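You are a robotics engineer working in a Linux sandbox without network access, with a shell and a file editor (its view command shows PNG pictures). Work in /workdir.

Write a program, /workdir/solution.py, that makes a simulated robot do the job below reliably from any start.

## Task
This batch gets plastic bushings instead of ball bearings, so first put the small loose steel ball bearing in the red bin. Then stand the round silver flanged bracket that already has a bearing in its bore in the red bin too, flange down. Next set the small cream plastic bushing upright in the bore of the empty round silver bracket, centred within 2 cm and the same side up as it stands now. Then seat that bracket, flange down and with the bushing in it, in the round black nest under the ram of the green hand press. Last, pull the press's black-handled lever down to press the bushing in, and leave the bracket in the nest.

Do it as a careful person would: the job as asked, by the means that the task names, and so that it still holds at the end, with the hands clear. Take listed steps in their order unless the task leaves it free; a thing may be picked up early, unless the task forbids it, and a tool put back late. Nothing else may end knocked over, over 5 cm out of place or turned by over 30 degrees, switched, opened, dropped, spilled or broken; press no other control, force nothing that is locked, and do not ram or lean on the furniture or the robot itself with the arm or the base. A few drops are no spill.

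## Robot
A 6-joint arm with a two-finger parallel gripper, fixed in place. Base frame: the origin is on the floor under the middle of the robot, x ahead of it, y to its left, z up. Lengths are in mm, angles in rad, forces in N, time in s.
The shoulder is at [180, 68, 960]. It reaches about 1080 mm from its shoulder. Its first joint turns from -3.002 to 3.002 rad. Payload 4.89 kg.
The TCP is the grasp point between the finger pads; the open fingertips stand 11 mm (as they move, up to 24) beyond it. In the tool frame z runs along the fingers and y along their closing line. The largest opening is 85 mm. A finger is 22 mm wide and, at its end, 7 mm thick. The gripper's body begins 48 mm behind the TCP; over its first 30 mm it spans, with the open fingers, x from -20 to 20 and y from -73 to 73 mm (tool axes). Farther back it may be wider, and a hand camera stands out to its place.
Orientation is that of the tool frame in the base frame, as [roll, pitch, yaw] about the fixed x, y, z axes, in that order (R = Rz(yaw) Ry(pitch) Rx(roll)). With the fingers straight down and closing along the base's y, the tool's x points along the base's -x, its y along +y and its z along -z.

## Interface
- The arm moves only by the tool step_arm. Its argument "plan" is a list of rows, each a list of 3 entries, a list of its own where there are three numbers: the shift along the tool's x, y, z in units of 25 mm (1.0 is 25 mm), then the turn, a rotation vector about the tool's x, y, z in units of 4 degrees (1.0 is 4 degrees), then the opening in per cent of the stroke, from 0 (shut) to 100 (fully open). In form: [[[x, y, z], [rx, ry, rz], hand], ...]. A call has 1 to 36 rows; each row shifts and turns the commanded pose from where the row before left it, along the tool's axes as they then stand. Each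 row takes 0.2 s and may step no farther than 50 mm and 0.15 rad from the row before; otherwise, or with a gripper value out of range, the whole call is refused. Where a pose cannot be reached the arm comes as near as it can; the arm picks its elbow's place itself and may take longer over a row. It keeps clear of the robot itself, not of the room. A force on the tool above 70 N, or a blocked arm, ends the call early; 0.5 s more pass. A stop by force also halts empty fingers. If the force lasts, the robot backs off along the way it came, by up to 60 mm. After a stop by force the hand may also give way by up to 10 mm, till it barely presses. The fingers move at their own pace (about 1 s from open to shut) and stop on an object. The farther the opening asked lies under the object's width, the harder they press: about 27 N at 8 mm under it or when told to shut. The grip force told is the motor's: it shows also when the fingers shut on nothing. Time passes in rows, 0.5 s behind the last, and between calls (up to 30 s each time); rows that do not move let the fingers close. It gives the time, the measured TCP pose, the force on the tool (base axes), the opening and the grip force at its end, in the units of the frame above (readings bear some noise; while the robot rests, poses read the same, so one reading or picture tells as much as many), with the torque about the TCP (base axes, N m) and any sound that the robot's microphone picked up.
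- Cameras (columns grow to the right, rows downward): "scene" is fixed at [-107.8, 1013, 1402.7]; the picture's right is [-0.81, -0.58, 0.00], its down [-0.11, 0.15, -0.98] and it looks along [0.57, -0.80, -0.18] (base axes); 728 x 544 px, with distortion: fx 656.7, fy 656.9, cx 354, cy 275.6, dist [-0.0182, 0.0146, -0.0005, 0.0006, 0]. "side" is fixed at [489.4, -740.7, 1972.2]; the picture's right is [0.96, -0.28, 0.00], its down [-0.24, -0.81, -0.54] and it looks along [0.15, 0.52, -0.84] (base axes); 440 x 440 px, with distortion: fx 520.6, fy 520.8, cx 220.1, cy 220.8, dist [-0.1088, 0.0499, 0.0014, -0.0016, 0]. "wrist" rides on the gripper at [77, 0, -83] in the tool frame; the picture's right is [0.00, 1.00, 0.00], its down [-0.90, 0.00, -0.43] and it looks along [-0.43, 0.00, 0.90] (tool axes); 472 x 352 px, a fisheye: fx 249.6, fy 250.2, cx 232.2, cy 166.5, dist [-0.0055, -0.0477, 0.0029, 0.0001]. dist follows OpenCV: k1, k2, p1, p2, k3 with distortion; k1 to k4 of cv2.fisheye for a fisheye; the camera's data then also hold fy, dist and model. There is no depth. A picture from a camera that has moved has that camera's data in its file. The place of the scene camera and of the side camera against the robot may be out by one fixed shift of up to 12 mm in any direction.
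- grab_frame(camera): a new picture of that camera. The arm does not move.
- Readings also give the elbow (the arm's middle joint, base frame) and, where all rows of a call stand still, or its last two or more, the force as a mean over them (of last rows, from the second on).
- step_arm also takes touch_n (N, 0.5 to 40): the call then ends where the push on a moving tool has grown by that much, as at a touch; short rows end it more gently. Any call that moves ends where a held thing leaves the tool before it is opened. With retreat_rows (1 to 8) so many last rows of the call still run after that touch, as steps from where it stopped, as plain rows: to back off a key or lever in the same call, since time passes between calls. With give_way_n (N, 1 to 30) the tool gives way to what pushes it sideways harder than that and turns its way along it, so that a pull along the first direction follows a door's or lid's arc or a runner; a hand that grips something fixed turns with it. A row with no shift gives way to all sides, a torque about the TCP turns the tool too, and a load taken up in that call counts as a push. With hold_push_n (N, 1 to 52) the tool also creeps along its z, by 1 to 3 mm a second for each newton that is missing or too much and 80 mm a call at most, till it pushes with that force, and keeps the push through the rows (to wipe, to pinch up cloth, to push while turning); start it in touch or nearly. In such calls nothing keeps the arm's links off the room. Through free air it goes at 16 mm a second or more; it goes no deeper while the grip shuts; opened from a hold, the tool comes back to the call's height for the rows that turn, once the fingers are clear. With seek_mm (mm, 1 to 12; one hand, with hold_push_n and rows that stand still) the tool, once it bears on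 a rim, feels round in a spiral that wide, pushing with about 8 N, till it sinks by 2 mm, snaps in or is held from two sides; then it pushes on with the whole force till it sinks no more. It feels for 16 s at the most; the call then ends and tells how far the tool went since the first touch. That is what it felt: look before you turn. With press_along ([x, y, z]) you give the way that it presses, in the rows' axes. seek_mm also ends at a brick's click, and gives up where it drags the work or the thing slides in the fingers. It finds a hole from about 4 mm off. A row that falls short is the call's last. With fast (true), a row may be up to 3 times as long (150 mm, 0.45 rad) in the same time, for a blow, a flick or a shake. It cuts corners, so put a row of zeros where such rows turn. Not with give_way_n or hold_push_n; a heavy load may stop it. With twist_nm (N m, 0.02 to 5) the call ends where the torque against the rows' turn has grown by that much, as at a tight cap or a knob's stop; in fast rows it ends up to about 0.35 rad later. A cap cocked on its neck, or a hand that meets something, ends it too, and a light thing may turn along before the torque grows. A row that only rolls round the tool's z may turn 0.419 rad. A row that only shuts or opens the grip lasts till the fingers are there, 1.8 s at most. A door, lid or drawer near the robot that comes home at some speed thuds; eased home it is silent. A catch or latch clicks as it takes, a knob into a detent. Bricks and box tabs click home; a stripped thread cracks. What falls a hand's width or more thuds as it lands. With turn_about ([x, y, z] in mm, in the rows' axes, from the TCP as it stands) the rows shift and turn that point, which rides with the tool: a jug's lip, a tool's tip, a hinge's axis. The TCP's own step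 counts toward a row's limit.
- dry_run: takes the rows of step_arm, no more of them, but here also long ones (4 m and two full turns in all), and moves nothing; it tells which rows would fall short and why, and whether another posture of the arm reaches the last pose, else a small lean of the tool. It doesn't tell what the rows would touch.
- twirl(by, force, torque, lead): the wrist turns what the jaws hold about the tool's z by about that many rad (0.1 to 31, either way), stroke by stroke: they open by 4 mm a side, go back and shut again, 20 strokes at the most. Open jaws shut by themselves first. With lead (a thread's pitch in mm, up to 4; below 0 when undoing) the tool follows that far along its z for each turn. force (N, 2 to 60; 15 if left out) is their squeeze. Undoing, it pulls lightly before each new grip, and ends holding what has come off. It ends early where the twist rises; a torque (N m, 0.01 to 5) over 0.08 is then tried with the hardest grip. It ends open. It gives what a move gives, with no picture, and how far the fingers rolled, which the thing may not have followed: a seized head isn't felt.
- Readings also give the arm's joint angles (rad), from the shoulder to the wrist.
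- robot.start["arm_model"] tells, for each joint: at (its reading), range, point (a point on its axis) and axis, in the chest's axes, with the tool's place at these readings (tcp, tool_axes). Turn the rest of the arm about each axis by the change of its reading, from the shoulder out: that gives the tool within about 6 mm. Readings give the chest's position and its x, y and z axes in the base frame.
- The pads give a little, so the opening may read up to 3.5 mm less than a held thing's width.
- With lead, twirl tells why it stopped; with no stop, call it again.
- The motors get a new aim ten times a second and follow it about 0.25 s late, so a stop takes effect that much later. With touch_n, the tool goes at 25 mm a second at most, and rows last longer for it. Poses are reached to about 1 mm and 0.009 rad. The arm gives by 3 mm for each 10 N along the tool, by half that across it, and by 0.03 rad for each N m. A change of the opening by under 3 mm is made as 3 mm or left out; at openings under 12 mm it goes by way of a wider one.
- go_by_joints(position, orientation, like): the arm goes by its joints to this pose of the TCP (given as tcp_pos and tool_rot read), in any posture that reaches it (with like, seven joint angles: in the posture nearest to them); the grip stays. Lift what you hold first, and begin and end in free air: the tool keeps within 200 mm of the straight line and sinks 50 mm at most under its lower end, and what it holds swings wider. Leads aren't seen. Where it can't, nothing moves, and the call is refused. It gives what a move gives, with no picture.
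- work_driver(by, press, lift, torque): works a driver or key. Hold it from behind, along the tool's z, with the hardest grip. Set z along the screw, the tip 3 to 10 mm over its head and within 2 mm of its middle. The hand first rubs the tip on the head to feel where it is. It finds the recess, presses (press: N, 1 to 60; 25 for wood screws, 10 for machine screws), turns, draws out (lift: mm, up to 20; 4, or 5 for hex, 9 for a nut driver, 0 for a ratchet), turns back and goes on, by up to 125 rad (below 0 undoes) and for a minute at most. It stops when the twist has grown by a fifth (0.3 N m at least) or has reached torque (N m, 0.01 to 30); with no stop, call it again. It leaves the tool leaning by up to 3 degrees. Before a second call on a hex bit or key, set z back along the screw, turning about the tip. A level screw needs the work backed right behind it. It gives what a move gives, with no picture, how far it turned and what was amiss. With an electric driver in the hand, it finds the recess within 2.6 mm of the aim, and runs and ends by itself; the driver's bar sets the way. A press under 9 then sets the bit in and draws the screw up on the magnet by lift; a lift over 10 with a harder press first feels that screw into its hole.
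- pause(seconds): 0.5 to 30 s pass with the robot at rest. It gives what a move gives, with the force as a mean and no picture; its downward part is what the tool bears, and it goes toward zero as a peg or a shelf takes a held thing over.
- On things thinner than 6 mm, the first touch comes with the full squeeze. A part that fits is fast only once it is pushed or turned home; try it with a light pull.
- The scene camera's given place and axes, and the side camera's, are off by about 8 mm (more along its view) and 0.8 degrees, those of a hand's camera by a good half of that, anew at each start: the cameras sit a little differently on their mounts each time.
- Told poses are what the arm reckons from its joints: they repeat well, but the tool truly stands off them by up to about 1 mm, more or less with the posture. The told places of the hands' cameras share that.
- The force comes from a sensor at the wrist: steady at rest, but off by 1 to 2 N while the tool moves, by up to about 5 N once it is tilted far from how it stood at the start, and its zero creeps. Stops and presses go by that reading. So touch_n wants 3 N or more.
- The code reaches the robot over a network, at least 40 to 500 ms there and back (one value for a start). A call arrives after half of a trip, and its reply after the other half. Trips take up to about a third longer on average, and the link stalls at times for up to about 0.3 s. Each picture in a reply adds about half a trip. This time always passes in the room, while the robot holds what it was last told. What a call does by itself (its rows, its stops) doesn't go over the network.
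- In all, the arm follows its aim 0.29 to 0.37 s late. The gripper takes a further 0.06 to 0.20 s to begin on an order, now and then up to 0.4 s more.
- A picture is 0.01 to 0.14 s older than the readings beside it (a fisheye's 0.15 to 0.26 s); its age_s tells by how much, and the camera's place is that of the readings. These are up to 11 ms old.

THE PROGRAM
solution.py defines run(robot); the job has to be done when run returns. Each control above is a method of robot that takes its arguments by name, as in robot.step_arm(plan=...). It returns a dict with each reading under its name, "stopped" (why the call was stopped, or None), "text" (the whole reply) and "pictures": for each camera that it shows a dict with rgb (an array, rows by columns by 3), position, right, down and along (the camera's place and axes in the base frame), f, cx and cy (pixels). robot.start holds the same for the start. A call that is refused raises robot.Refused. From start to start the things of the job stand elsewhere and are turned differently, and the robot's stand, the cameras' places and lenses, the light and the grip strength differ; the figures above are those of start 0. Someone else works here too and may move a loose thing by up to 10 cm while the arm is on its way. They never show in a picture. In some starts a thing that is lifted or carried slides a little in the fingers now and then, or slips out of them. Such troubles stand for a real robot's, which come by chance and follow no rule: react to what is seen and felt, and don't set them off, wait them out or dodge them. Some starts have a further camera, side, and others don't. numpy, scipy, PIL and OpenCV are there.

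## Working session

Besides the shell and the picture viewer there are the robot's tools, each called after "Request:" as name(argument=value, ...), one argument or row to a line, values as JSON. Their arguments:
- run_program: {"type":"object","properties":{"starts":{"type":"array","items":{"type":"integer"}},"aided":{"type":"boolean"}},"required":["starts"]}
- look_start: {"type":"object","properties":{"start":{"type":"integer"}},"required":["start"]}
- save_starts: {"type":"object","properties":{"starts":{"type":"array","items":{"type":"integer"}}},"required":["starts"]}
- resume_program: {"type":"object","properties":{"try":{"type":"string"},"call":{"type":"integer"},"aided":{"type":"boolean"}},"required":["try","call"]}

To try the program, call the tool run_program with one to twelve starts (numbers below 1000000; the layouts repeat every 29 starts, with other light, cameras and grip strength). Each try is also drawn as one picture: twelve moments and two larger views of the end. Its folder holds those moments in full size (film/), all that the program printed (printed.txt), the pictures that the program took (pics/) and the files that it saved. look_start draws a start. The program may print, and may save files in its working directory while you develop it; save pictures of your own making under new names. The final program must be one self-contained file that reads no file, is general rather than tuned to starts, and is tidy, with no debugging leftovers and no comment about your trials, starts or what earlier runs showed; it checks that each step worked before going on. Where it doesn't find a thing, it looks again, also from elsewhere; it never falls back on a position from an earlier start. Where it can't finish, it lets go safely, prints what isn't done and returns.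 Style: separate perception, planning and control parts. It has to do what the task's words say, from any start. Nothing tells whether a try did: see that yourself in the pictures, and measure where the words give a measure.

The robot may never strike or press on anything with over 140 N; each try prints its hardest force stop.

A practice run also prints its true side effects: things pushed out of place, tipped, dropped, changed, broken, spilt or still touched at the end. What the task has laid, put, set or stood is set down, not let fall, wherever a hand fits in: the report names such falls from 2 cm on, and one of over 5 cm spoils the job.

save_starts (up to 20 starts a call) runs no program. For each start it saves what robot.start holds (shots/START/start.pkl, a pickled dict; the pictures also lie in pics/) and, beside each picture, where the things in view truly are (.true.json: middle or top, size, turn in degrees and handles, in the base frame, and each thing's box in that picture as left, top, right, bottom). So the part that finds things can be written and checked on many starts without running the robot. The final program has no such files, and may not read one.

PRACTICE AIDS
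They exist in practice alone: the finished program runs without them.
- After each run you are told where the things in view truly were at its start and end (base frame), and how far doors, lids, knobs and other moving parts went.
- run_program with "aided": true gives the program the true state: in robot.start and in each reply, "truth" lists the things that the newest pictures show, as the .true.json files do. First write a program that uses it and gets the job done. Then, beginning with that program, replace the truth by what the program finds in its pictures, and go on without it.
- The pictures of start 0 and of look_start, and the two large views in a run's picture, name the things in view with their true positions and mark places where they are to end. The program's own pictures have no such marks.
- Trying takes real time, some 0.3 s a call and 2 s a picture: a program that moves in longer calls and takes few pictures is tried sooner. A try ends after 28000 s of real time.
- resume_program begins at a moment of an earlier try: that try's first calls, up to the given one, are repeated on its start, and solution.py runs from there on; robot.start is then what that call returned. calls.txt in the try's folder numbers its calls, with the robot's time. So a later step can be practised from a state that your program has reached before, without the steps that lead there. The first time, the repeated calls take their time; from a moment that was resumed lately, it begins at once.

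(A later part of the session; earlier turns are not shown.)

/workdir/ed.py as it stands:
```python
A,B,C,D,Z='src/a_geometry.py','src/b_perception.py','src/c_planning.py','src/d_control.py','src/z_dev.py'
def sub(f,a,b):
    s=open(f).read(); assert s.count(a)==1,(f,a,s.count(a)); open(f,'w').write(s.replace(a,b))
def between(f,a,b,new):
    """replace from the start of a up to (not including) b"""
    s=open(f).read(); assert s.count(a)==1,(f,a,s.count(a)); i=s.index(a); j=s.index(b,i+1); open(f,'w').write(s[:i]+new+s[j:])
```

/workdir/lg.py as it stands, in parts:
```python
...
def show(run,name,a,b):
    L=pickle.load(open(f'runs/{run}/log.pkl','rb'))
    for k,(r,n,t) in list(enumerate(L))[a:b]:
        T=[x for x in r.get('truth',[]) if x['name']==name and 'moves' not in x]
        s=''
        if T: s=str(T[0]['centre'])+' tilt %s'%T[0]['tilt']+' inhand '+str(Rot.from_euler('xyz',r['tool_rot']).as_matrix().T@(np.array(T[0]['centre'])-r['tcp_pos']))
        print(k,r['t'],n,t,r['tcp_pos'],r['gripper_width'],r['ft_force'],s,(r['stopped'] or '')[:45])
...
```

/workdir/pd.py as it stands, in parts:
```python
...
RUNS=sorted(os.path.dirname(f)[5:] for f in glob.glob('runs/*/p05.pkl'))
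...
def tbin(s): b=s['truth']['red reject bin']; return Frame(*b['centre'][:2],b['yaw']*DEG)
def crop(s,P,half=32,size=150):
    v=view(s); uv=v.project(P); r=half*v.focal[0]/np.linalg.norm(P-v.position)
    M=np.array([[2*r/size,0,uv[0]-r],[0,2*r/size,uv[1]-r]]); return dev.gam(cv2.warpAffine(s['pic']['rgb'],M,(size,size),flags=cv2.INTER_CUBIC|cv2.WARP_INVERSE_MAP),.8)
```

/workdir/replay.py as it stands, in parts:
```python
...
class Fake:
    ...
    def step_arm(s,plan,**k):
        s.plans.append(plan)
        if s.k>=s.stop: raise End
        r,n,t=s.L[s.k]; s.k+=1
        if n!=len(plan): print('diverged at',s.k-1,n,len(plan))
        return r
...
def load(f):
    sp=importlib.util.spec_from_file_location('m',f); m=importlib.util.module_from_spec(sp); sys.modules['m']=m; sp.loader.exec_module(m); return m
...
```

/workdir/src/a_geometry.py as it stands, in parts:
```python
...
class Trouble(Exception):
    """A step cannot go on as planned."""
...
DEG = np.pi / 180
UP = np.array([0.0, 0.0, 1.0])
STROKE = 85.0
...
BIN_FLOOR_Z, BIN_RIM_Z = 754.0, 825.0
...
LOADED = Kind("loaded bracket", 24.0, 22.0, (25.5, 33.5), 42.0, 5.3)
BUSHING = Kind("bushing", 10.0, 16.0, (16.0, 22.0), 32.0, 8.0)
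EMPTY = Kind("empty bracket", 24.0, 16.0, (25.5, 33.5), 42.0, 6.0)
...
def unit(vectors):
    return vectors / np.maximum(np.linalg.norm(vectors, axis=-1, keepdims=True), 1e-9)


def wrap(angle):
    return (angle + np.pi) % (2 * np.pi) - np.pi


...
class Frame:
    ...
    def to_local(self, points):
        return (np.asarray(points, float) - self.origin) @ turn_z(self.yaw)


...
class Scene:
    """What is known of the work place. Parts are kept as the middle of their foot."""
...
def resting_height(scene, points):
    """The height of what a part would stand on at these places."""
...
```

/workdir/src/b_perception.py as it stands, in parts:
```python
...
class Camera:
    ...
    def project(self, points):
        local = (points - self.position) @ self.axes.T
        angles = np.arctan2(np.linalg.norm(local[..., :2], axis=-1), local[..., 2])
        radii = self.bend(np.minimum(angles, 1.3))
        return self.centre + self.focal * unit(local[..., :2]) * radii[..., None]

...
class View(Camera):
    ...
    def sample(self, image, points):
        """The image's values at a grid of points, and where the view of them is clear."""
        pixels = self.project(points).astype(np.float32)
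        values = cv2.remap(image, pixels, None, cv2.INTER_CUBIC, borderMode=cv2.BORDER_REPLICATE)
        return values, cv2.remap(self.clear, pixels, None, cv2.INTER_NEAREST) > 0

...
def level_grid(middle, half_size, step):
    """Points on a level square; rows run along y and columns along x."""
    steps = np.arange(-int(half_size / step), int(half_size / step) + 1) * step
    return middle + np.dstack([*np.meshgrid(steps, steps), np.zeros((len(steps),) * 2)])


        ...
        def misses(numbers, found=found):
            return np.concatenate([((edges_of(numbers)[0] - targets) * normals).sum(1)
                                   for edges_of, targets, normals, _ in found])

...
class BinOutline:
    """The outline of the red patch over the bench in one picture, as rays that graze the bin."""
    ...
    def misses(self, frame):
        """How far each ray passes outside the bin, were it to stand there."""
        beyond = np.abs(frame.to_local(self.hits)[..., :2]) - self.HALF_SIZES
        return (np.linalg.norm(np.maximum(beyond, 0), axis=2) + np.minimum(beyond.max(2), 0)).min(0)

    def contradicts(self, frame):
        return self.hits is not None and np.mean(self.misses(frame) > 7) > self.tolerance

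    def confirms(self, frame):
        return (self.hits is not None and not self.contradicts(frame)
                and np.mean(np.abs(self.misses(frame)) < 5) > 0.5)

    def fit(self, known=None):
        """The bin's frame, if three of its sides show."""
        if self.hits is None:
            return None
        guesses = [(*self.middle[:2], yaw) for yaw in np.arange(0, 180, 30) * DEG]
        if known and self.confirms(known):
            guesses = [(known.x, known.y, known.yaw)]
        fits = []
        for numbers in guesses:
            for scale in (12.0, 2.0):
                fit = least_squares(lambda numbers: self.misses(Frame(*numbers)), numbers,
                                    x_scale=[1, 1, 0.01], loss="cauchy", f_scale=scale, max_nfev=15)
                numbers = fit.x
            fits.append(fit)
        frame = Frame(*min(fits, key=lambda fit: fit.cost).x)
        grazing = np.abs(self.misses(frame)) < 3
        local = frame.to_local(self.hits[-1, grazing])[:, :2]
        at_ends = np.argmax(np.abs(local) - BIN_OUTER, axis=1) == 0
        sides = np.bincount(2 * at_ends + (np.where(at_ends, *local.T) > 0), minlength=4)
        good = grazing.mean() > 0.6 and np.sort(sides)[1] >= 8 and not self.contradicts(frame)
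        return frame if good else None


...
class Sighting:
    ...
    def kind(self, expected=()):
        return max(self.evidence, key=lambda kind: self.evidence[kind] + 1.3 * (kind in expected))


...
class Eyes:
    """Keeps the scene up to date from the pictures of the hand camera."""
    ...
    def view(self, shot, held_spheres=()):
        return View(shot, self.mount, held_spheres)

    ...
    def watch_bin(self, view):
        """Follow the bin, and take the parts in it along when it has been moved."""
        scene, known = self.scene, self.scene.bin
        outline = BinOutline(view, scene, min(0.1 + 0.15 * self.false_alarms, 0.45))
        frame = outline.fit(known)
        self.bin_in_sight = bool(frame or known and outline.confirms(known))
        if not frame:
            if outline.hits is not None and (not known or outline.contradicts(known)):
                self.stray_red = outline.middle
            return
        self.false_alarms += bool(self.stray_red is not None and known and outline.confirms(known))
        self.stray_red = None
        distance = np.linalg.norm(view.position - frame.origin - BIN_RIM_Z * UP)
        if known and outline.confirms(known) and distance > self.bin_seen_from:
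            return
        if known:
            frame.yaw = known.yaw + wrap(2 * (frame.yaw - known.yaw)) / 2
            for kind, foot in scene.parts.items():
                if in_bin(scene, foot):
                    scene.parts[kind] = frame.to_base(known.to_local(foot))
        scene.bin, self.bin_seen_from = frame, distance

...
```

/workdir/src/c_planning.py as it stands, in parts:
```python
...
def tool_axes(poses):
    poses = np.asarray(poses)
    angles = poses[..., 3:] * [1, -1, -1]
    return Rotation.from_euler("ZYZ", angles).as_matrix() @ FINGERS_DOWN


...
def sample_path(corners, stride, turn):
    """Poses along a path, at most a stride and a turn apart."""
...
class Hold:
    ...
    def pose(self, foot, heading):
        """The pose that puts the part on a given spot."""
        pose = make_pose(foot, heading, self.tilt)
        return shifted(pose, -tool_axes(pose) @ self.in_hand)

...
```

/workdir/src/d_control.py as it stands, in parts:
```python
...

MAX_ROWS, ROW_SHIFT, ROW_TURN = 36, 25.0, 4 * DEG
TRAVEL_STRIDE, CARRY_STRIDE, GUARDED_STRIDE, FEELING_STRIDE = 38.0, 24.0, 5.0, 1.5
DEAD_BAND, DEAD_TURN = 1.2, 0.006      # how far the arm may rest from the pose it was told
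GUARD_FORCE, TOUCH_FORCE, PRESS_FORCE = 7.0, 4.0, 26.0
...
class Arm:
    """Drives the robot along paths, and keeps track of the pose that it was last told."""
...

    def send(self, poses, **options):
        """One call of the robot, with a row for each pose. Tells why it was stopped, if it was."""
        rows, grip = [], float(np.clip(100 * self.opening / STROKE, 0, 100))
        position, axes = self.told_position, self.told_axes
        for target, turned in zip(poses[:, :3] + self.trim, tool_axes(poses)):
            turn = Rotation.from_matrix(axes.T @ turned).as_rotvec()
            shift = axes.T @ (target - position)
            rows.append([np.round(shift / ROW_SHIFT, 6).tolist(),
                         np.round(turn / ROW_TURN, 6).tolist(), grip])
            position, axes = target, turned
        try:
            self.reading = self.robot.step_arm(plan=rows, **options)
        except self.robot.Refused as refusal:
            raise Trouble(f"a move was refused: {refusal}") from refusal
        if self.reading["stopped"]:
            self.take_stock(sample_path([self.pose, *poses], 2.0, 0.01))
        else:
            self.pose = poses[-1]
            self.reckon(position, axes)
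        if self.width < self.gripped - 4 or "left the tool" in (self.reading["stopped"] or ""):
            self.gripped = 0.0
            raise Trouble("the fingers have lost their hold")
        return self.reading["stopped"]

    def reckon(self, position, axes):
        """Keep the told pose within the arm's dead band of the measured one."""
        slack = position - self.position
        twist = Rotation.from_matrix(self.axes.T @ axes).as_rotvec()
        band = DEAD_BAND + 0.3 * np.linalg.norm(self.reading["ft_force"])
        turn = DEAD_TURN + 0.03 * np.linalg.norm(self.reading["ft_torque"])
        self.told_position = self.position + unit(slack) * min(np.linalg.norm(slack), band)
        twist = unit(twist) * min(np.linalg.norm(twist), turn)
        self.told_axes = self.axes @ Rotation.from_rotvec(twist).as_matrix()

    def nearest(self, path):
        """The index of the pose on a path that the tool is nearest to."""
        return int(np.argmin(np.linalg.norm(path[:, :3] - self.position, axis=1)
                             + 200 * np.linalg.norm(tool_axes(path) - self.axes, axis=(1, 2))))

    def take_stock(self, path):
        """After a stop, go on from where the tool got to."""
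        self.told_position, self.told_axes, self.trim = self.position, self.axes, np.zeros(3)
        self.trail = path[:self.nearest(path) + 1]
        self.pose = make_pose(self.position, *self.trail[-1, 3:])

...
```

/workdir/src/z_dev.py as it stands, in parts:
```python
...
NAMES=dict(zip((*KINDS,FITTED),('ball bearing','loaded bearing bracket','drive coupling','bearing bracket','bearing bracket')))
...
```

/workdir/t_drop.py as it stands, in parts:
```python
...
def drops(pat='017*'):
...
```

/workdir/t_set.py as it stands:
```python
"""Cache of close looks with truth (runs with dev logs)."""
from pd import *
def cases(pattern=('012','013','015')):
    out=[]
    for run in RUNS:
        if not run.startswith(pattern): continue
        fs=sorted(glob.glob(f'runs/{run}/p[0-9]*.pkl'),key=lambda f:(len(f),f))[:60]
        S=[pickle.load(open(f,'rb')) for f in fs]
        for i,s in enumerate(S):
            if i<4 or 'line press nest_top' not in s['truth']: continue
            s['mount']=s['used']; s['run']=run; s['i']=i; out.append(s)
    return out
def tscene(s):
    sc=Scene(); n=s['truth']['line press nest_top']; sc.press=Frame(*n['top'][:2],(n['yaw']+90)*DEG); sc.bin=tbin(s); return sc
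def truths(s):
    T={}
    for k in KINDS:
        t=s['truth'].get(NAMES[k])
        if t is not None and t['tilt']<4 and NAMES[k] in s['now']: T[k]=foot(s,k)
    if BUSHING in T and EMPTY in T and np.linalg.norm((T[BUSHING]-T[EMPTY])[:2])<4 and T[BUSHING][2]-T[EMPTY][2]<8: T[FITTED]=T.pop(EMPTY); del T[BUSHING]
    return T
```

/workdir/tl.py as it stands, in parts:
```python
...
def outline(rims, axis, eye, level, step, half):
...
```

```bash
cd /workdir; cat > t_tmp.py <<'E'
from t_set import *
for run,last in (('017_start135',16),('017_start133',20)):
    S=[pickle.load(open(f'runs/{run}/p%02d.pkl'%i,'rb')) for i in range(last+1)]
    sc=Scene(); E=Eyes(sc)
    for i,s in enumerate(S[4:],4):
        s['mount']=s['used']; sc.press=tscene(s).press
        if i==last: sc.parts=truths({**s,'now':list(NAMES.values())})
        v=view(s); E.watch_bin(v); o=BinOutline(v,sc,0.1)
        if i>last-3: print(run,i,s['tag'][-30:],sc.bin,tbin(s),E.stray_red, None if o.hits is None else (len(o.hits[0]),np.mean(o.misses(sc.bin)>7)))
    im=np.ascontiguousarray(dev.gam(s['pic']['rgb'],.7))
    if o.hits is not None:
        for q,m in zip(v.project(o.hits[0]),o.misses(sc.bin)): cv2.circle(im,tuple(np.round(q).astype(int).tolist()),1,(0,255,0) if m<7 else (0,0,255),-1)
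    cv2.imwrite(f'v/{run[-3:]}.png',im[:,:,::-1])
cv2.imwrite('v/a.png',np.hstack([cv2.imread('v/135.png'),cv2.imread('v/133.png')]))
E
python t_tmp.py
python - <<'E'
import pickle,glob,numpy as np
L=pickle.load(open('/workdir/runs/015_start112/log.pkl','rb')); print(L[5])
E
```

```text
017_start135 14 /search/inspect/look/shot/shot Frame(x=np.float64(994.6863928857624), y=np.float64(-157.53786459961248), yaw=np.float64(1.8157820129841005)) Frame(x=997.0, y=-166.0, yaw=-1.3089969389957472) None (192, np.float64(0.0))
017_start135 15 /locate/inspect/look/shot/shot Frame(x=np.float64(994.6863928857624), y=np.float64(-157.53786459961248), yaw=np.float64(1.8157820129841005)) Frame(x=997.0, y=-166.0, yaw=-1.3089969389957472) [ 950.83 -213.78  790.  ] (198, np.float64(0.18686868686868688))
017_start135 16 _run/take/look/shot/shot Frame(x=np.float64(994.6863928857624), y=np.float64(-157.53786459961248), yaw=np.float64(1.8157820129841005)) Frame(x=997.0, y=-166.0, yaw=-1.3089969389957472) [ 950.83 -213.78  790.  ] (113, np.float64(0.0))
017_start133 18 _run/look/shot/shot Frame(x=np.float64(943.8905101581028), y=np.float64(-87.19865947218493), yaw=np.float64(1.660655096113734)) Frame(x=943.0, y=-80.0, yaw=-1.4835298641951802) None (171, np.float64(0.0))
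017_start133 19 /locate/inspect/look/shot/shot Frame(x=np.float64(943.8905101581028), y=np.float64(-87.19865947218493), yaw=np.float64(1.660655096113734)) Frame(x=943.0, y=-80.0, yaw=-1.4835298641951802) [899.81  20.78 790.  ] (94, np.float64(0.2127659574468085))
017_start133 20 _run/take/look/shot/shot Frame(x=np.float64(943.8905101581028), y=np.float64(-87.19865947218493), yaw=np.float64(1.660655096113734)) Frame(x=943.0, y=-80.0, yaw=-1.4835298641951802) [901.72  61.06 790.  ] (105, np.float64(0.47619047619047616))
({'stopped': None, 't': 15.6, 'tcp_pos': [636.7, -374.0, 912.5], 'tool_rot': [3.138, 0.262, 3.121], 'ft_force': [0.2, 0.5, 0.2], 'mean force': [0.26, 0.39, 0.32], 'ft_torque': [-0.07, 0.04, -0.02], 'gripper_width': 85.1, 'grasp_force': 0.0, 'joint angles': [-0.841, 0.469, 0.0, 1.67, 2.318, 1.379, -0.803], 'elbow': [193.0, -137.9, 1339.2], "joints allow a turn about the tool's z of": [3.84, -2.269], 'chest position': [0.1, 0.2, 960.2], 'chest axes': [[1.0, 0.0, 0.0], [0.0, 1.0, 0.0], [0.0, 0.0, 1.0]], 'truth': [{'name': 'ball bearing', 'centre': [784.0, -283.0, 754.0], 'size': [22.0, 21.0, 8.0], 'yaw': -100.0, 'tilt': 0, 'foot_top_z': [750.0, 758.0]}, {'name': 'red reject bin', 'centre': [950.0, -98.0, 787.0], 'size': [200.0, 140.0, 75.0], 'yaw': -76.0, 'tilt': 0, 'foot_top_z': [750.0, 825.0]}, {'name': 'loaded bearing bracket', 'centre': [934.0, -266.0, 758.0], 'size': [48.0, 46.0, 16.0], 'yaw': 60.0, 'tilt': 0, 'foot_top_z': [750.0, 766.0]}, {'name': 'red reject bin', 'top': [950.0, -98.0, 753.0], 'size': [190.0, 130.0], 'yaw': -76.0}, {'name': 'drive coupling', 'centre': [660.0, -134.0, 758.0], 'size': [20.0, 20.0, 16.0], 'yaw': 176.0, 'tilt': 0, 'foot_top_z': [750.0, 766.0]}, {'name': 'bearing bracket', 'centre': [767.0, -20.0, 758.0], 'size': [48.0, 46.0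, 16.0], 'yaw': 106.0, 'tilt': 0, 'foot_top_z': [750.0, 766.0]}, {'name': 'line press nest', 'top': [740.0, -380.0, 800.0], 'size': [54.0, 54.0], 'yaw': -90.0}, {'name': 'line press lever', 'centre': [799.0, -434.0, 1265.0], 'handles': [[814.0, -435.0, 1350.0]], 'moves': 'turns', 'axis': [0.0, -1.0, 0.0], 'pivot': [770.0, -380.0, 1100.0], 'now': -0.0, 'shut_open': [0.0, 100.0]}, {'name': 'line press ram', 'centre': [740.0, -380.0, 1025.0], 'moves': 'slides', 'axis': [0.0, 0.0, -1.0], 'now': 0.0, 'shut_open': [0.0, 40.0]}, {'name': 'tape roll', 'centre': [750.0, -575.0, 822.0], 'size': [110.0, 110.0, 48.0], 'yaw': -150.0, 'tilt': 0, 'foot_top_z': [798.0, 846.0]}, {'name': 'tape roll', 'centre': [750.0, -575.0, 774.0], 'size': [110.0, 110.0, 48.0], 'yaw': 180.0, 'tilt': 0, 'foot_top_z': [750.0, 798.0]}, {'name': 'ball bearing', 'centre': [934.0, -266.0, 768.0], 'moves': 'slides', 'axis': [0.0, 0.0, -1.0], 'now': 0.0, 'shut_open': [0.0, 6.0]}], 'where': 'find_station/shot/shot/send'}, 2, None)
```

View /workdir/v/a.png

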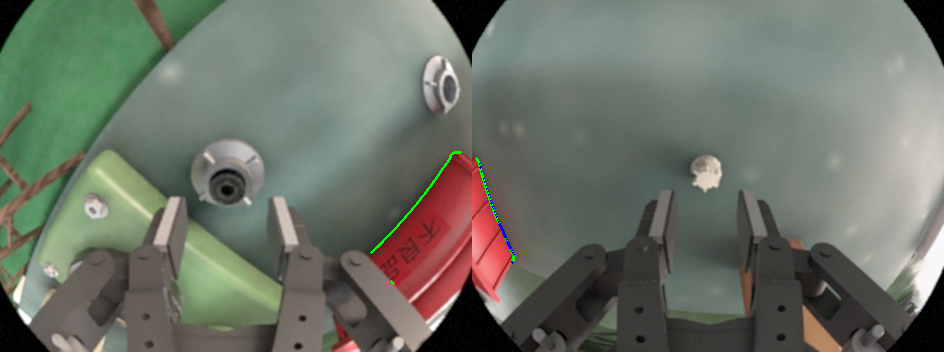

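```bash
cd /workdir; cat > t_tmp.py <<'E'
from t_set import *
ims=[]
for run,last in (('017_start135',16),('017_start133',20)):
    S=[pickle.load(open(f'runs/{run}/p%02d.pkl'%i,'rb')) for i in range(last+1)]
    sc=Scene(); E=Eyes(sc)
    for i,s in enumerate(S[4:],4):
        s['mount']=s['used']; sc.press=tscene(s).press
        v=view(s); old=sc.bin; E.watch_bin(v); o=BinOutline(v,sc,0.1)
        if sc.bin is not old:
            print(run,i,tbin(s).to_local(sc.bin.origin),round(np.degrees(wrap(2*(sc.bin.yaw-tbin(s).yaw))/2),1),E.bin_seen_from)
            im=np.ascontiguousarray(dev.gam(s['pic']['rgb'],.7))
            for q,m in zip(v.project(o.hits[0]),o.misses(tbin(s))): cv2.circle(im,tuple(np.round(q).astype(int).tolist()),1,(0,255,0) if abs(m)<3 else (0,0,255) if m>0 else (255,255,0),-1)
    ims.append(im)
cv2.imwrite('v/a.png',cv2.resize(np.hstack(ims),None,fx=1.5,fy=1.5)[:,:,::-1])
E
python t_tmp.py; cat t_bins.py
```

```text
017_start135 7 [0.58 1.05 0.  ] -0.8 287.61994910879713
017_start135 11 [0.52 0.08 0.  ] -0.4 162.30736637680357
017_start135 13 [-8.77 -0.04  0.  ] -1.0 120.98273780888239
017_start133 4 [1.58 1.16 0.  ] 0.2 383.11258395825797
017_start133 5 [0.95 0.49 0.  ] -0.5 354.0461078694709
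017_start133 13 [0.48 0.6  0.  ] 0.5 202.8722501947247
017_start133 14 [ 1.25 -0.08  0.  ] 0.3 145.46959014585676
017_start133 16 [ 0.39 -0.18  0.  ] -0.0 130.5818259669438
017_start133 17 [7.25 0.26 0.  ] 0.1 112.15825394061977
from t_eval import *
R0=pickle.load(open('v/eval0.pkl','rb'))
want={(r[6],r[7]) for r in R0 if r[2]=='bin' or (r[0]=='false' and r[3]>0.33) or (r[0]=='close' and r[3]<0.47) or (r[0]=='wide' and r[3]<0.3)}
def summary(R):
    G=collections.defaultdict(list)
    for r in R: G[r[:3]].append(r)
    for k in sorted(G):
        a=np.array([r[3:5] for r in G[k]])
        if k[0]=='false': print(k,[int((a[:,0]>t).sum()) for t in (.27,.33,.4)],[(round(r[3],2),r[5][:3],r[6][:3]+r[6][9:],r[7]) for r in sorted(G[k],key=lambda r:-r[3])[:4]])
        else: print(k,len(a),'score',np.percentile(a[:,0],[0,5,20,50]),'err',np.percentile(a[:,1],[50,90,100]),'wrong',[(r[6][:3]+r[6][9:],r[7]) for r in G[k] if not r[5]][:4],[(r[6][:3]+r[6][9:],r[7]) for r in sorted(G[k],key=lambda r:r[3])[:2]])
if __name__=='__main__':
    if sys.argv[1]=='base': summary([r for r in R0 if (r[6],r[7]) in want]); sys.exit()
    C=[s for s in cases() if (s['run'],s['i']) in want]; t=time.time()
    with Pool(2) as p: R=sum(p.map(one,C,4),[])
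    print(len(C),time.time()-t); summary(R)
```

View /workdir/v/a.png

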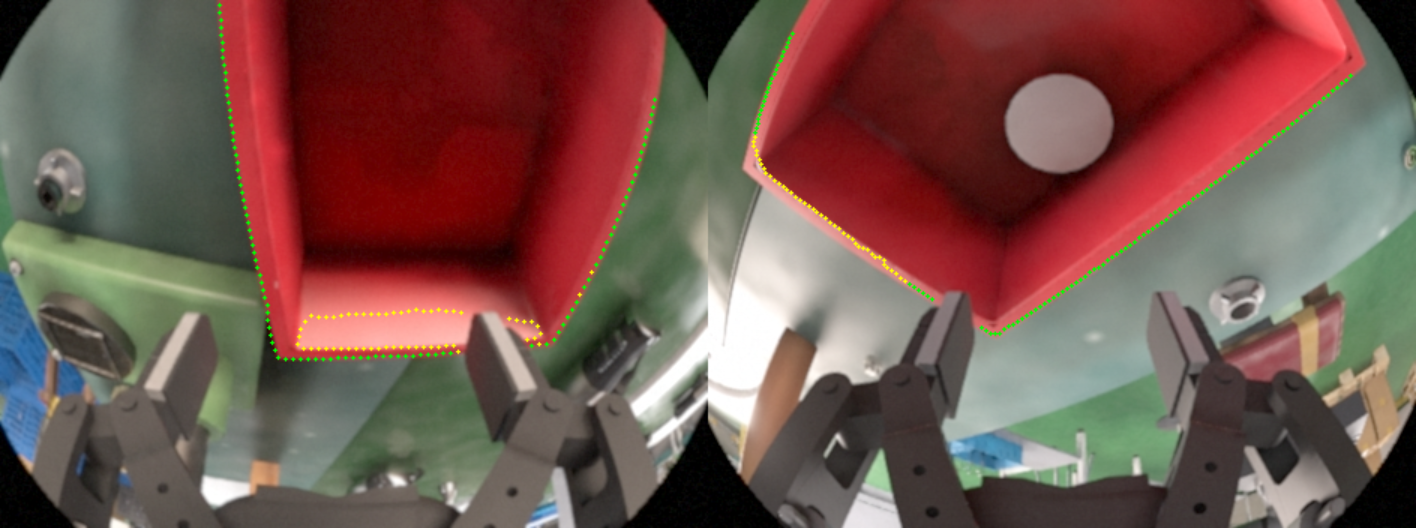

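```bash
cd /workdir; cat > t_binseq.py <<'E'
from t_set import *
from multiprocessing import Pool
def one(run):
    fs=sorted(glob.glob(f'runs/{run}/p[0-9]*.pkl'),key=lambda f:(len(f),f))[:45]
    sc=Scene(); E=Eyes(sc); out=[]
    for i,f in enumerate(fs):
        s=pickle.load(open(f,'rb'))
        if i<4 or 'line press nest_top' not in s['truth']: continue
        s['mount']=s['used']; sc.press=tscene(s).press; sc.parts=truths({**s,'now':list(NAMES.values())}) if i>12 else {}
        E.watch_bin(view(s))
        if sc.bin and i>8 and 'red reject bin' in s['now']:
            e=tbin(s).to_local(sc.bin.origin)[:2]; out.append((np.abs(e).max()+100*abs(wrap(2*(sc.bin.yaw-tbin(s).yaw))/2),E.stray_red is not None,run,i))
    return out
if __name__=='__main__':
    with Pool(2) as p: R=sum(p.map(one,[r for r in RUNS if r.startswith(tuple(sys.argv[1].split(',')))]),[])
    e=np.array([r[0] for r in R]); print(len(e),np.percentile(e,[50,80,90,95,99]),'stray',sum(r[1] for r in R))
    W={}
    for r in R:
        if r[0]>5 or r[1]: W.setdefault(r[2],[]).append(f"{r[3]}:{r[0]:.0f}{'*'*r[1]}")
    for k,v in W.items(): print(k,' '.join(v))
E
time python t_binseq.py 013,015,017
python - <<'E'
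from ed import *
sub(B,'''        """The bin's frame, if three of its sides show."""''','''        """The bin's frame, if three of its sides show; it takes all four to better a known one."""''')
sub(B,'''        guesses = [(*self.middle[:2], yaw) for yaw in np.arange(0, 180, 30) * DEG]
        if known and self.confirms(known):
            guesses = [(known.x, known.y, known.yaw)]
''','''        guesses, needed = [(*self.middle[:2], yaw) for yaw in np.arange(0, 180, 30) * DEG], 3
        if known and self.confirms(known):
            guesses, needed = [(known.x, known.y, known.yaw)], 4
''')
sub(B,"np.sort(sides)[1] >= 8 and","(sides >= 8).sum() >= needed and")
E
time python t_binseq.py 013,015,017
```

```text
818 [ 2.22  3.02  4.21  5.5  16.2 ] stray 17
013_start26 9:5 10:5 11:5 12:5
013_start28 18:6
015_start112 31:5
015_start115 17:11 18:11 19:11
015_start121 17:16 18:16* 19:16* 20:16* 21:16* 22:16* 23:16* 24:16* 25:16* 26:16* 27:16*
017_start133 17:8 18:8 19:8* 20:8*
017_start135 13:10 14:10 15:10* 16:10* 17:10 18:10 19:10 20:10 21:10 22:10 23:10 24:10 25:10 26:10 27:10 28:10 29:10 30:10 31:10* 32:10* 33:10*
017_start139 18:15
818 [2.03 2.65 3.45 4.32 6.22] stray 7
013_start26 9:5 10:5 11:5 12:5 13:5
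013_start28 18:6 19:6 20:6 21:6 22:6* 23:6* 24:6* 25:6* 26:6* 27:6* 28:6*
015_start112 31:5
015_start115 17:11 18:11 19:11
real	0m37.093s
user	0m56.447s
sys	0m9.142s

real	0m39.515s
user	0m58.605s
sys	0m9.849s
```

```bash
cd /workdir; python - <<'E'
from ed import *
between(B,'''        frame = outline.fit(known)
''','''        if known:
            frame.yaw''','''        doubted, confirmed = self.stray_red is not None, bool(known and outline.confirms(known))
        frame = outline.fit(known if confirmed and not doubted else None)
        self.bin_in_sight = confirmed or bool(frame)
        if not frame:
            if outline.hits is not None and (not known or outline.contradicts(known)):
                self.stray_red = outline.middle
            return
        self.stray_red, self.false_alarms = None, self.false_alarms + (doubted and confirmed)
        distance = np.linalg.norm(view.position - frame.origin - BIN_RIM_Z * UP)
        if confirmed and not doubted and distance > self.bin_seen_from:
            return
''')
sub(B,"        if known and self.confirms(known):\n            guesses, needed","        if known:\n            guesses, needed")
sub(A,'''def wrap(angle):''','''def limited(vector, length):
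    return unit(vector) * min(np.linalg.norm(vector), length)


def wrap(angle):''')
between(D,'''    def send(self, poses, **options):''','''    def nearest(self, path):''','''    def send(self, poses, **options):
        """One call of the robot, with a row for each pose. Tells why it was stopped, if it was."""
        rows, grip = [], float(np.clip(100 * self.opening / STROKE, 0, 100))
        position, axes = self.told_position, self.told_axes
        for target, turned in zip(poses[:, :3] + self.trim, tool_axes(poses)):
            shift = limited(axes.T @ (target - position), LONGEST_SHIFT)
            turn = limited(Rotation.from_matrix(axes.T @ turned).as_rotvec(), LONGEST_TURN)
            rows.append([np.round(shift / ROW_SHIFT, 6).tolist(),
                         np.round(turn / ROW_TURN, 6).tolist(), grip])
            position, axes = position + axes @ shift, axes @ Rotation.from_rotvec(turn).as_matrix()
        try:
            self.reading = self.robot.step_arm(plan=rows, **options)
        except self.robot.Refused as refusal:
            raise Trouble(f"a move was refused: {refusal}") from refusal
        stopped = self.reading["stopped"] or self.reckon(position, axes)
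        if stopped:
            self.take_stock(sample_path([self.pose, *poses], 2.0, 0.01))
        else:
            self.pose = poses[-1]
        if self.width < self.gripped - 4 or "left the tool" in (stopped or ""):
            self.gripped = 0.0
            raise Trouble("the fingers have lost their hold")
        return stopped

    def reckon(self, position, axes):
        """Keep the told pose within the arm's dead band of the measured one; tell if it is far off."""
        slack = position - self.position
        twist = Rotation.from_matrix(self.axes.T @ axes).as_rotvec()
        band = DEAD_BAND + 0.3 * np.linalg.norm(self.reading["ft_force"])
        turn = DEAD_TURN + 0.03 * np.linalg.norm(self.reading["ft_torque"])
        self.told_position = self.position + limited(slack, band)
        self.told_axes = self.axes @ Rotation.from_rotvec(limited(twist, turn)).as_matrix()
        far_off = np.linalg.norm(slack) > band + 15 or np.linalg.norm(twist) > turn + 0.12
        return "the arm fell short" if far_off else None

''')
sub(D,"MAX_ROWS, ROW_SHIFT, ROW_TURN = 36, 25.0, 4 * DEG\n","MAX_ROWS, ROW_SHIFT, ROW_TURN = 36, 25.0, 4 * DEG\nLONGEST_SHIFT, LONGEST_TURN = 48.0, 0.145\n")
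E
cat lg.py; python - <<'E'
import pickle,numpy as np
L=pickle.load(open('/workdir/runs/017_start132/log.pkl','rb'))
for r,n,t in L[-8:]: print(n,r['where'][-40:],r['stopped'],r['t'],r['tcp_pos'],r['tool_rot'],r['joint angles'])
E
tail -5 runs/017_start132/calls.txt | cut -c1-300
```

```text
import pickle,sys,numpy as np
from scipy.spatial.transform import Rotation as Rot
np.set_printoptions(suppress=True,precision=1,linewidth=170)
def show(run,name,a,b):
    L=pickle.load(open(f'runs/{run}/log.pkl','rb'))
    for k,(r,n,t) in list(enumerate(L))[a:b]:
        T=[x for x in r.get('truth',[]) if x['name']==name and 'moves' not in x]
        s=''
        if T: s=str(T[0]['centre'])+' tilt %s'%T[0]['tilt']+' inhand '+str(Rot.from_euler('xyz',r['tool_rot']).as_matrix().T@(np.array(T[0]['centre'])-r['tcp_pos']))
        print(k,r['t'],n,t,r['tcp_pos'],r['gripper_width'],r['ft_force'],s,(r['stopped'] or '')[:45])
if __name__=='__main__': show(sys.argv[1],sys.argv[2],int(sys.argv[3]),int(sys.argv[4]))
10 _run/take/approach/follow/send None 118.2 [743.4, -536.4, 779.3] [-3.138, -0.002, -1.581] [-0.82, 1.131, 0.0, 0.752, 1.887, 1.569, -2.381]
1 _run/take/set_opening/send None 120.0 [743.4, -536.4, 779.5] [-3.138, -0.002, -1.581] [-0.82, 1.131, 0.0, 0.752, 1.885, 1.569, -2.381]
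6 _run/take/rise/follow/send None 122.2 [743.4, -536.3, 793.5] [-3.138, -0.002, -1.581] [-0.82, 1.115, 0.0, 0.744, 1.862, 1.569, -2.381]
35 _run/travel/follow/send None 132.6 [886.1, -246.6, 872.4] [3.138, -1.196, -1.81] [-0.185, 1.229, 0.0, 0.67, 1.754, 2.761, -1.415]
1 _run/let_go/set_opening/send None 134.2 [886.0, -246.8, 872.5] [3.138, -1.194, -1.81] [-0.185, 1.229, 0.0, 0.67, 1.754, 2.761, -1.415]
1 _run/set_opening/send None 135.9 [886.0, -246.8, 872.5] [3.138, -1.194, -1.81] [-0.185, 1.229, 0.0, 0.67, 1.754, 2.761, -1.415]
4 _run/follow/send None 137.7 [890.3, -228.6, 880.2] [3.138, -1.194, -1.81] [-0.164, 1.23, 0.0, 0.632, 1.665, 2.758, -1.36]
36 _run/go_to_see/travel/follow/send None 140.0 [815.5, -228.6, 879.7] [3.14, -1.196, -1.81] [-0.178, 1.018, 0.0, 1.086, 1.946, 2.761, -1.403]
53 132.6 s step_arm
54 134.2 s step_arm
55 135.9 s step_arm
56 137.7 s step_arm
57 140.0 s step_arm
```

```bash
cd /workdir; python - <<'E'
from t_drop import *
D=[c for c in drops() if c['kind'] is BUSHING and c['run']!='017_start138']
rows=[np.hstack([crop(s,np.array(c['t']['centre']),18,150) for s in c['S'][1:]]) for c in D]
up=[s for s in cases(('017',)) if 'inspect' in s['tag'] and BUSHING in truths(s) and np.linalg.norm(view(s).position-truths(s)[BUSHING])<215 and np.linalg.norm(view(s).project(truths(s)[BUSHING])-[232,166])<90]
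rows.append(np.hstack([crop(s,truths(s)[BUSHING]+8*UP,18,150) for s in up[::3][:4]]))
cv2.imwrite('v/a.png',np.hstack([np.vstack(rows[:4]),np.vstack(rows[4:])])[:,:,::-1]); print([(c['run'],c['t']['tilt']) for c in D])
E
```

```text
[('017_start134', 90), ('017_start135', 90), ('017_start136', 90), ('017_start137', 90), ('017_start139', 180), ('017_start140', 180), ('017_start142', 90)]
```

View /workdir/v/a.png

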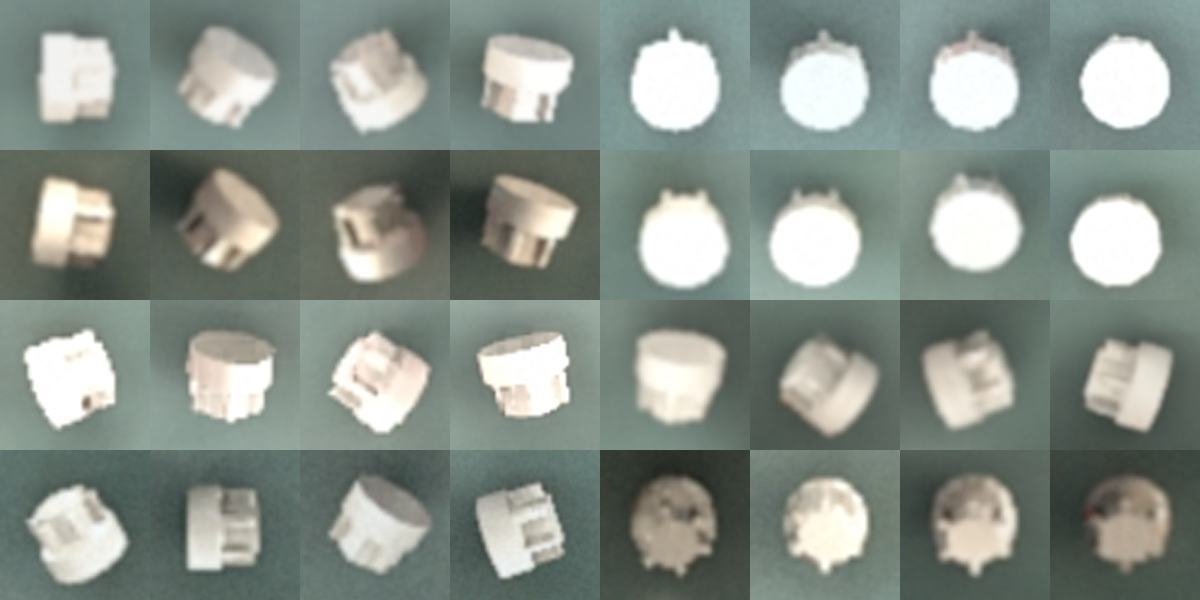

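```bash
cd /workdir
cat > tl.py <<'E'
PROFILES = {BUSHING: ((10.0, 0, 6), (8.2, 6, 16)), EMPTY: ((24, 0, 4), (14.7, 4, 16), (11, 16, 16)),
            LOADED: ((24, 0, 4), (14.7, 4, 16), (11, 16, 22))}
LEANS = {BUSHING: (0, 45, 90, 180), EMPTY: (0, 12, 24, 36, 50, 100, 112, 125, 140, 160, 180)}
LEANS[LOADED] = LEANS[EMPTY]

def resting_poses(kind):
    turns = [(bearing, lean) for lean in LEANS[kind]
             for bearing in np.linspace(0, 360, 1 + int(23.5 * np.sin(lean * DEG) ** 0.7+.5) if 0<lean<180 else 1, endpoint=False)]
    axes = Rotation.from_euler("ZY", turns, degrees=True).as_matrix()
    angles = np.arange(32) * np.pi / 16
    ring = np.column_stack([np.cos(angles), np.sin(angles), np.zeros(32)])
    rims = np.array([[ring * radius + height * UP for height in ends] for radius, *ends in PROFILES[kind]])
    rims = np.einsum("aij,cepj->acepi", axes, rims)
    feet = -rims[..., 2].min((1, 2, 3))[:, None] * UP
    return axes[:, :, 2], feet, rims + feet[:, None, None, None]

def outline(rims, axis, eye, level, step, half):
    flat = (eye + (rims - eye) * (level - eye[2]) / (rims[..., 2:] - eye[2]))[..., :2]
    pixels = np.round((flat / step + half) * 16).astype(np.int32)
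    facing = int(axis @ (eye - rims[0].mean((0, 1))) > 0)
    drawing, whole = np.zeros((2, 2 * half + 1, 2 * half + 1), np.uint8)
    for index, ends in list(enumerate(pixels))[::2 * facing - 1]:
        hull = cv2.convexHull(ends.reshape(-1, 2))
        cv2.fillConvexPoly(whole, hull, 255, cv2.LINE_8, 4)
        cv2.fillConvexPoly(drawing, hull, 127, cv2.LINE_8, 4)
        cv2.fillConvexPoly(drawing, cv2.convexHull(ends[facing]), 254, cv2.LINE_8, 4)
    out = []
    for im in (whole/255., drawing/127.):
        gy, gx = np.gradient(cv2.GaussianBlur(im, (0, 0), 0.8))
        g = gx + 1j * gy
        out.append(g ** 2 / (np.abs(g) + 1e-6) * np.minimum(1, 0.35/(np.abs(g)+1e-6)))
    return out, cv2.GaussianBlur(whole/255.,(0,0),1.0), drawing

def lie_features(view, kind, middle, reach):
    axes, feet, rims = resting_poses(kind)
    step = max(kind.radius / 24, 0.6)
    half = int(1.9 * kind.radius / step); level = 0.6 * kind.radius
    grid = level_grid(middle + level * UP, reach + half * step + 1, step)
    light, edges, clear = view.edges(grid, step)
    red=view.sample(view.red,grid)[0]; gb=(3*light-red)/2
    n = len(grid) - 2 * half
    sc = np.zeros((len(axes), 6, n, n), np.float32)
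    E = np.dstack([edges.real, edges.imag]).astype(np.float32)
    for i in range(len(axes)):
        (T1,T2), whole, _ = outline(rims[i], axes[i], view.position - middle, level, step, half)
        for j,T in enumerate((T1,T2)):
            sc[i,j] = cv2.matchTemplate(E, np.dstack([T.real, T.imag]).astype(np.float32), cv2.TM_CCORR)
            sc[i,j+2] = np.abs(T).sum()/(2 * np.pi * kind.radius / step)
            sc[i,j] /= (2 * np.pi * kind.radius / step)
        sc[i,4]=cv2.matchTemplate(light.astype(np.float32),whole.astype(np.float32),cv2.TM_CCOEFF_NORMED)
        sc[i,5]=cv2.matchTemplate(gb.astype(np.float32),whole.astype(np.float32),cv2.TM_CCOEFF_NORMED)
    return sc, axes, feet, grid[half:-half, half:-half] * [1, 1, 0] + middle[2] * UP
E
cat > t_lie.py <<'E'
from t_drop import *
exec(open('tl.py').read())
from multiprocessing import Pool
def feats(c):
    k=c['kind']; s0=c['S'][0]; sc=tscene(s0); P=np.array(c['t']['centre'],float); mid=P*[1,1,0]+resting_height(sc,P)*UP+[3,-2,0]
    R=[lie_features(view(s),k,mid,14) for s in c['S']]
    return dict(run=c['run'][9:],k=k.label[:5],tilt=c['t']['tilt'],P=P,F=np.array([r[0] for r in R]).astype(np.float16),axes=R[0][1],feet=R[0][2],grid=R[0][3])
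if __name__=='__main__':
    D=[c for c in sorted(drops(),key=lambda c:c['kind'].label) if not(c['run']=='017_start138' and c['kind'] is BUSHING)]
    with Pool(2) as p: pickle.dump(p.map(feats,D),open('v/lie.pkl','wb'))
E
time python t_lie.py
cat > t_tmp.py <<'E'
import pickle,numpy as np,sys
D=pickle.load(open('v/lie.pkl','rb'))
def run(win,wl,wg,pw,views,verbose=False):
    out=[]
    for c in D:
        F=c['F'][[v for v in views if v<len(c['F'])]].astype(np.float32).mean(0)
        S=((1-win)*F[:,0]+win*F[:,1])/((1-win)*F[:,2]+win*F[:,3])**pw+wl*F[:,4]+wg*F[:,5]
        a,y,x=np.unravel_index(S.argmax(),S.shape); lean=np.degrees(np.arccos(c['axes'][:,2].clip(-1,1))).round(); best=S.max((1,2))
        opp=c['axes']@c['axes'][a]<0.5; cen=c['grid'][y,x]+c['feet'][a]+8*c['axes'][a]; err=np.linalg.norm(cen-c['P'])
        ok=abs(lean[a]-c['tilt'])<17 and err<4.5
        m=best[a]-best[opp].max(); out.append((c['k'],m if ok else -m))
        if verbose: print(c['run'],c['k'],c['tilt'],lean[a],'err %.1f score %.2f margin %.2f'%(err,best[a],m),'up %.2f'%best[0],'lean12 %.2f'%best[lean==12].max(initial=0),'' if ok else 'WRONG')
    return out
if __name__=='__main__':
  for win in (0,.3,.6):
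    for wl,wg in ((0,0),(.5,0),(1,0),(0,.5),(0,1)):
        for pw in (.5,.75):
            o=run(win,wl,wg,pw,(1,2,3)); print(win,wl,wg,pw,'bush',np.round(sorted(m for k,m in o if k=='bushi'),2),'brk',np.round(sorted(m for k,m in o if k!='bushi')[:6],2))
E
python t_tmp.py
```

```text
0 0 0 0.5 bush [0.04 0.12 0.13 0.13 0.16 0.2  0.2 ] brk [0.06 0.1  0.11 0.14 0.15 0.16]
0 0 0 0.75 bush [0.05 0.13 0.13 0.13 0.16 0.18 0.19] brk [0.07 0.1  0.11 0.13 0.15 0.16]
0 0.5 0 0.5 bush [0.05 0.14 0.15 0.15 0.18 0.2  0.22] brk [-0.22  0.12  0.13  0.13  0.14  0.17]
0 0.5 0 0.75 bush [0.06 0.15 0.15 0.15 0.19 0.19 0.2 ] brk [-0.23  0.13  0.13  0.14  0.14  0.17]
0 1 0 0.5 bush [0.06 0.16 0.17 0.17 0.2  0.21 0.22] brk [-0.24  0.13  0.14  0.14  0.17  0.18]
0 1 0 0.75 bush [0.07 0.16 0.17 0.17 0.19 0.21 0.21] brk [-0.25  0.13  0.13  0.14  0.18  0.18]
0 0 0.5 0.5 bush [0.05 0.15 0.15 0.15 0.19 0.2  0.21] brk [-0.22  0.12  0.13  0.13  0.15  0.17]
0 0 0.5 0.75 bush [0.06 0.15 0.15 0.16 0.19 0.19 0.2 ] brk [0.13 0.13 0.13 0.14 0.17 0.18]
0 0 1 0.5 bush [0.06 0.16 0.17 0.18 0.2  0.21 0.22] brk [-0.24  0.14  0.14  0.14  0.15  0.18]
0 0 1 0.75 bush [0.07 0.16 0.17 0.18 0.19 0.21 0.21] brk [-0.25  0.14  0.14  0.15  0.15  0.18]
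0.3 0 0 0.5 bush [-0.    0.1   0.11  0.11  0.14  0.26  0.26] brk [-0.25  0.03  0.1   0.13  0.16  0.17]
0.3 0 0 0.75 bush [0.01 0.1  0.11 0.11 0.14 0.25 0.25] brk [0.04 0.11 0.14 0.16 0.17 0.19]
0.3 0.5 0 0.5 bush [0.01 0.12 0.13 0.13 0.16 0.28 0.28] brk [0.13 0.13 0.16 0.19 0.21 0.21]
0.3 0.5 0 0.75 bush [0.02 0.13 0.13 0.13 0.16 0.26 0.27] brk [0.13 0.14 0.17 0.19 0.21 0.22]
0.3 1 0 0.5 bush [0.02 0.14 0.15 0.15 0.19 0.28 0.29] brk [0.15 0.16 0.16 0.2  0.21 0.23]
0.3 1 0 0.75 bush [0.02 0.14 0.15 0.15 0.18 0.27 0.27] brk [0.16 0.16 0.18 0.2  0.22 0.23]
0.3 0 0.5 0.5 bush [0.01 0.13 0.13 0.13 0.17 0.28 0.28] brk [0.12 0.14 0.16 0.19 0.21 0.21]
0.3 0 0.5 0.75 bush [0.02 0.13 0.13 0.13 0.16 0.26 0.26] brk [0.12 0.14 0.18 0.19 0.22 0.22]
0.3 0 1 0.5 bush [0.02 0.14 0.15 0.15 0.19 0.28 0.28] brk [0.12 0.16 0.17 0.2  0.21 0.23]
0.3 0 1 0.75 bush [0.03 0.14 0.15 0.15 0.19 0.27 0.27] brk [0.11 0.17 0.19 0.2  0.23 0.23]
0.6 0 0 0.5 bush [-0.04  0.08  0.09  0.09  0.11  0.25  0.29] brk [-0.25  0.01  0.11  0.14  0.17  0.19]
0.6 0 0 0.75 bush [-0.03  0.09  0.09  0.09  0.11  0.25  0.28] brk [0.01 0.1  0.15 0.16 0.17 0.19]
0.6 0.5 0 0.5 bush [-0.03  0.11  0.11  0.11  0.15  0.29  0.32] brk [-0.29  0.11  0.13  0.18  0.2   0.22]
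0.6 0.5 0 0.75 bush [-0.02  0.11  0.11  0.11  0.14  0.29  0.31] brk [0.12 0.13 0.18 0.2  0.21 0.23]
0.6 1 0 0.5 bush [-0.03  0.12  0.13  0.13  0.17  0.33  0.34] brk [0.13 0.16 0.19 0.21 0.25 0.26]
0.6 1 0 0.75 bush [-0.01  0.12  0.13  0.13  0.16  0.32  0.32] brk [0.12 0.16 0.19 0.2  0.24 0.24]
0.6 0 0.5 0.5 bush [-0.03  0.11  0.11  0.11  0.15  0.29  0.32] brk [-0.29  0.1   0.14  0.19  0.2   0.22]
0.6 0 0.5 0.75 bush [-0.02  0.11  0.11  0.11  0.14  0.29  0.31] brk [0.1  0.14 0.18 0.21 0.21 0.23]
0.6 0 1 0.5 bush [-0.02  0.12  0.13  0.13  0.17  0.32  0.34] brk [0.09 0.17 0.2  0.21 0.25 0.26]
0.6 0 1 0.75 bush [-0.01  0.12  0.13  0.13  0.16  0.32  0.32] brk [0.08 0.17 0.19 0.22 0.24 0.24]
real	0m47.889s
user	1m27.103s
sys	0m0.946s
```

```bash
cd /workdir; python - <<'E'
from t_tmp import *
run(.3,.5,0,.75,(1,2,3),True)
print(); D[:]=[c for c in D if c['k']=='bushi']
for v in range(5): print(v,np.round([m for k,m in run(.3,.5,0,.75,(v,))],2))
c=D[-1]; F=c['F'][1:4].astype(np.float32).mean(0); S=(.7*F[:,0]+.3*F[:,1])/(.7*F[:,2]+.3*F[:,3])**.75+.5*F[:,4]; b=S.max((1,2))
for a in np.argsort(-b)[:6]: print(c['axes'][a].round(2),b[a].round(2))
E
```

```text
134 bushi 90 90.0 err 1.0 score 1.14 margin 0.13 up 0.84 lean12 0.00 
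135 bushi 90 90.0 err 1.4 score 1.02 margin 0.13 up 0.78 lean12 0.00 
136 bushi 90 90.0 err 1.3 score 1.05 margin 0.16 up 0.83 lean12 0.00 
137 bushi 90 90.0 err 1.3 score 1.03 margin 0.13 up 0.74 lean12 0.00 
139 bushi 180 180.0 err 0.4 score 1.15 margin 0.26 up 0.80 lean12 0.00 
140 bushi 180 180.0 err 2.4 score 1.20 margin 0.27 up 0.81 lean12 0.00 
142 bushi 90 90.0 err 1.3 score 1.04 margin 0.02 up 0.86 lean12 0.00 
130 empty 0 0.0 err 1.0 score 0.73 margin 0.29 up 0.73 lean12 0.69 
131 empty 0 0.0 err 1.0 score 0.65 margin 0.26 up 0.65 lean12 0.61 
134 empty 0 0.0 err 1.4 score 0.78 margin 0.28 up 0.78 lean12 0.78 
135 empty 0 0.0 err 0.0 score 0.78 margin 0.19 up 0.78 lean12 0.71 
136 empty 0 0.0 err 0.0 score 0.67 margin 0.30 up 0.67 lean12 0.62 
137 empty 0 0.0 err 1.0 score 0.68 margin 0.21 up 0.68 lean12 0.63 
138 empty 180 180.0 err 1.0 score 0.98 margin 0.23 up 0.49 lean12 0.65 
139 empty 0 0.0 err 0.0 score 0.71 margin 0.36 up 0.71 lean12 0.61 
140 empty 180 180.0 err 2.8 score 1.05 margin 0.22 up 0.55 lean12 0.68 
142 empty 0 0.0 err 1.0 score 0.88 margin 0.23 up 0.88 lean12 0.86 
130 loade 0 0.0 err 1.0 score 0.85 margin 0.35 up 0.85 lean12 0.81 
131 loade 164 160.0 err 1.3 score 1.01 margin 0.32 up 0.50 lean12 0.58 
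133 loade 180 180.0 err 0.0 score 1.14 margin 0.34 up 0.59 lean12 0.66 
136 loade 124 125.0 err 0.8 score 0.48 margin 0.14 up 0.25 lean12 0.27 
137 loade 124 125.0 err 0.4 score 0.64 margin 0.13 up 0.35 lean12 0.41 
138 loade 180 180.0 err 1.0 score 1.02 margin 0.29 up 0.51 lean12 0.57 
139 loade 124 125.0 err 0.8 score 0.55 margin 0.17 up 0.20 lean12 0.23 
140 loade 141 140.0 err 3.0 score 0.71 margin 0.23 up 0.31 lean12 0.39 
142 loade 180 180.0 err 0.0 score 0.80 margin 0.22 up 0.42 lean12 0.48 

0 [0.06 0.07 0.21 0.09 0.07 0.11 0.01]
1 [ 0.21  0.2   0.14 -0.1   0.02  0.04  0.04]
2 [ 0.16  0.01  0.09  0.11  0.04  0.09 -0.04]
3 [0.02 0.04 0.08 0.08 0.05 0.07 0.07]
4 [0.17 0.06 0.21 0.07 0.11 0.14 0.07]
[-0.43 -0.9   0.  ] 1.04
[ 0.  0. -1.] 1.03
[-0.19 -0.98  0.  ] 1.01
[-0.28 -0.65  0.71] 0.94
[-0.93  0.37  0.  ] 0.93
[0.31 0.95 0.  ] 0.93
```

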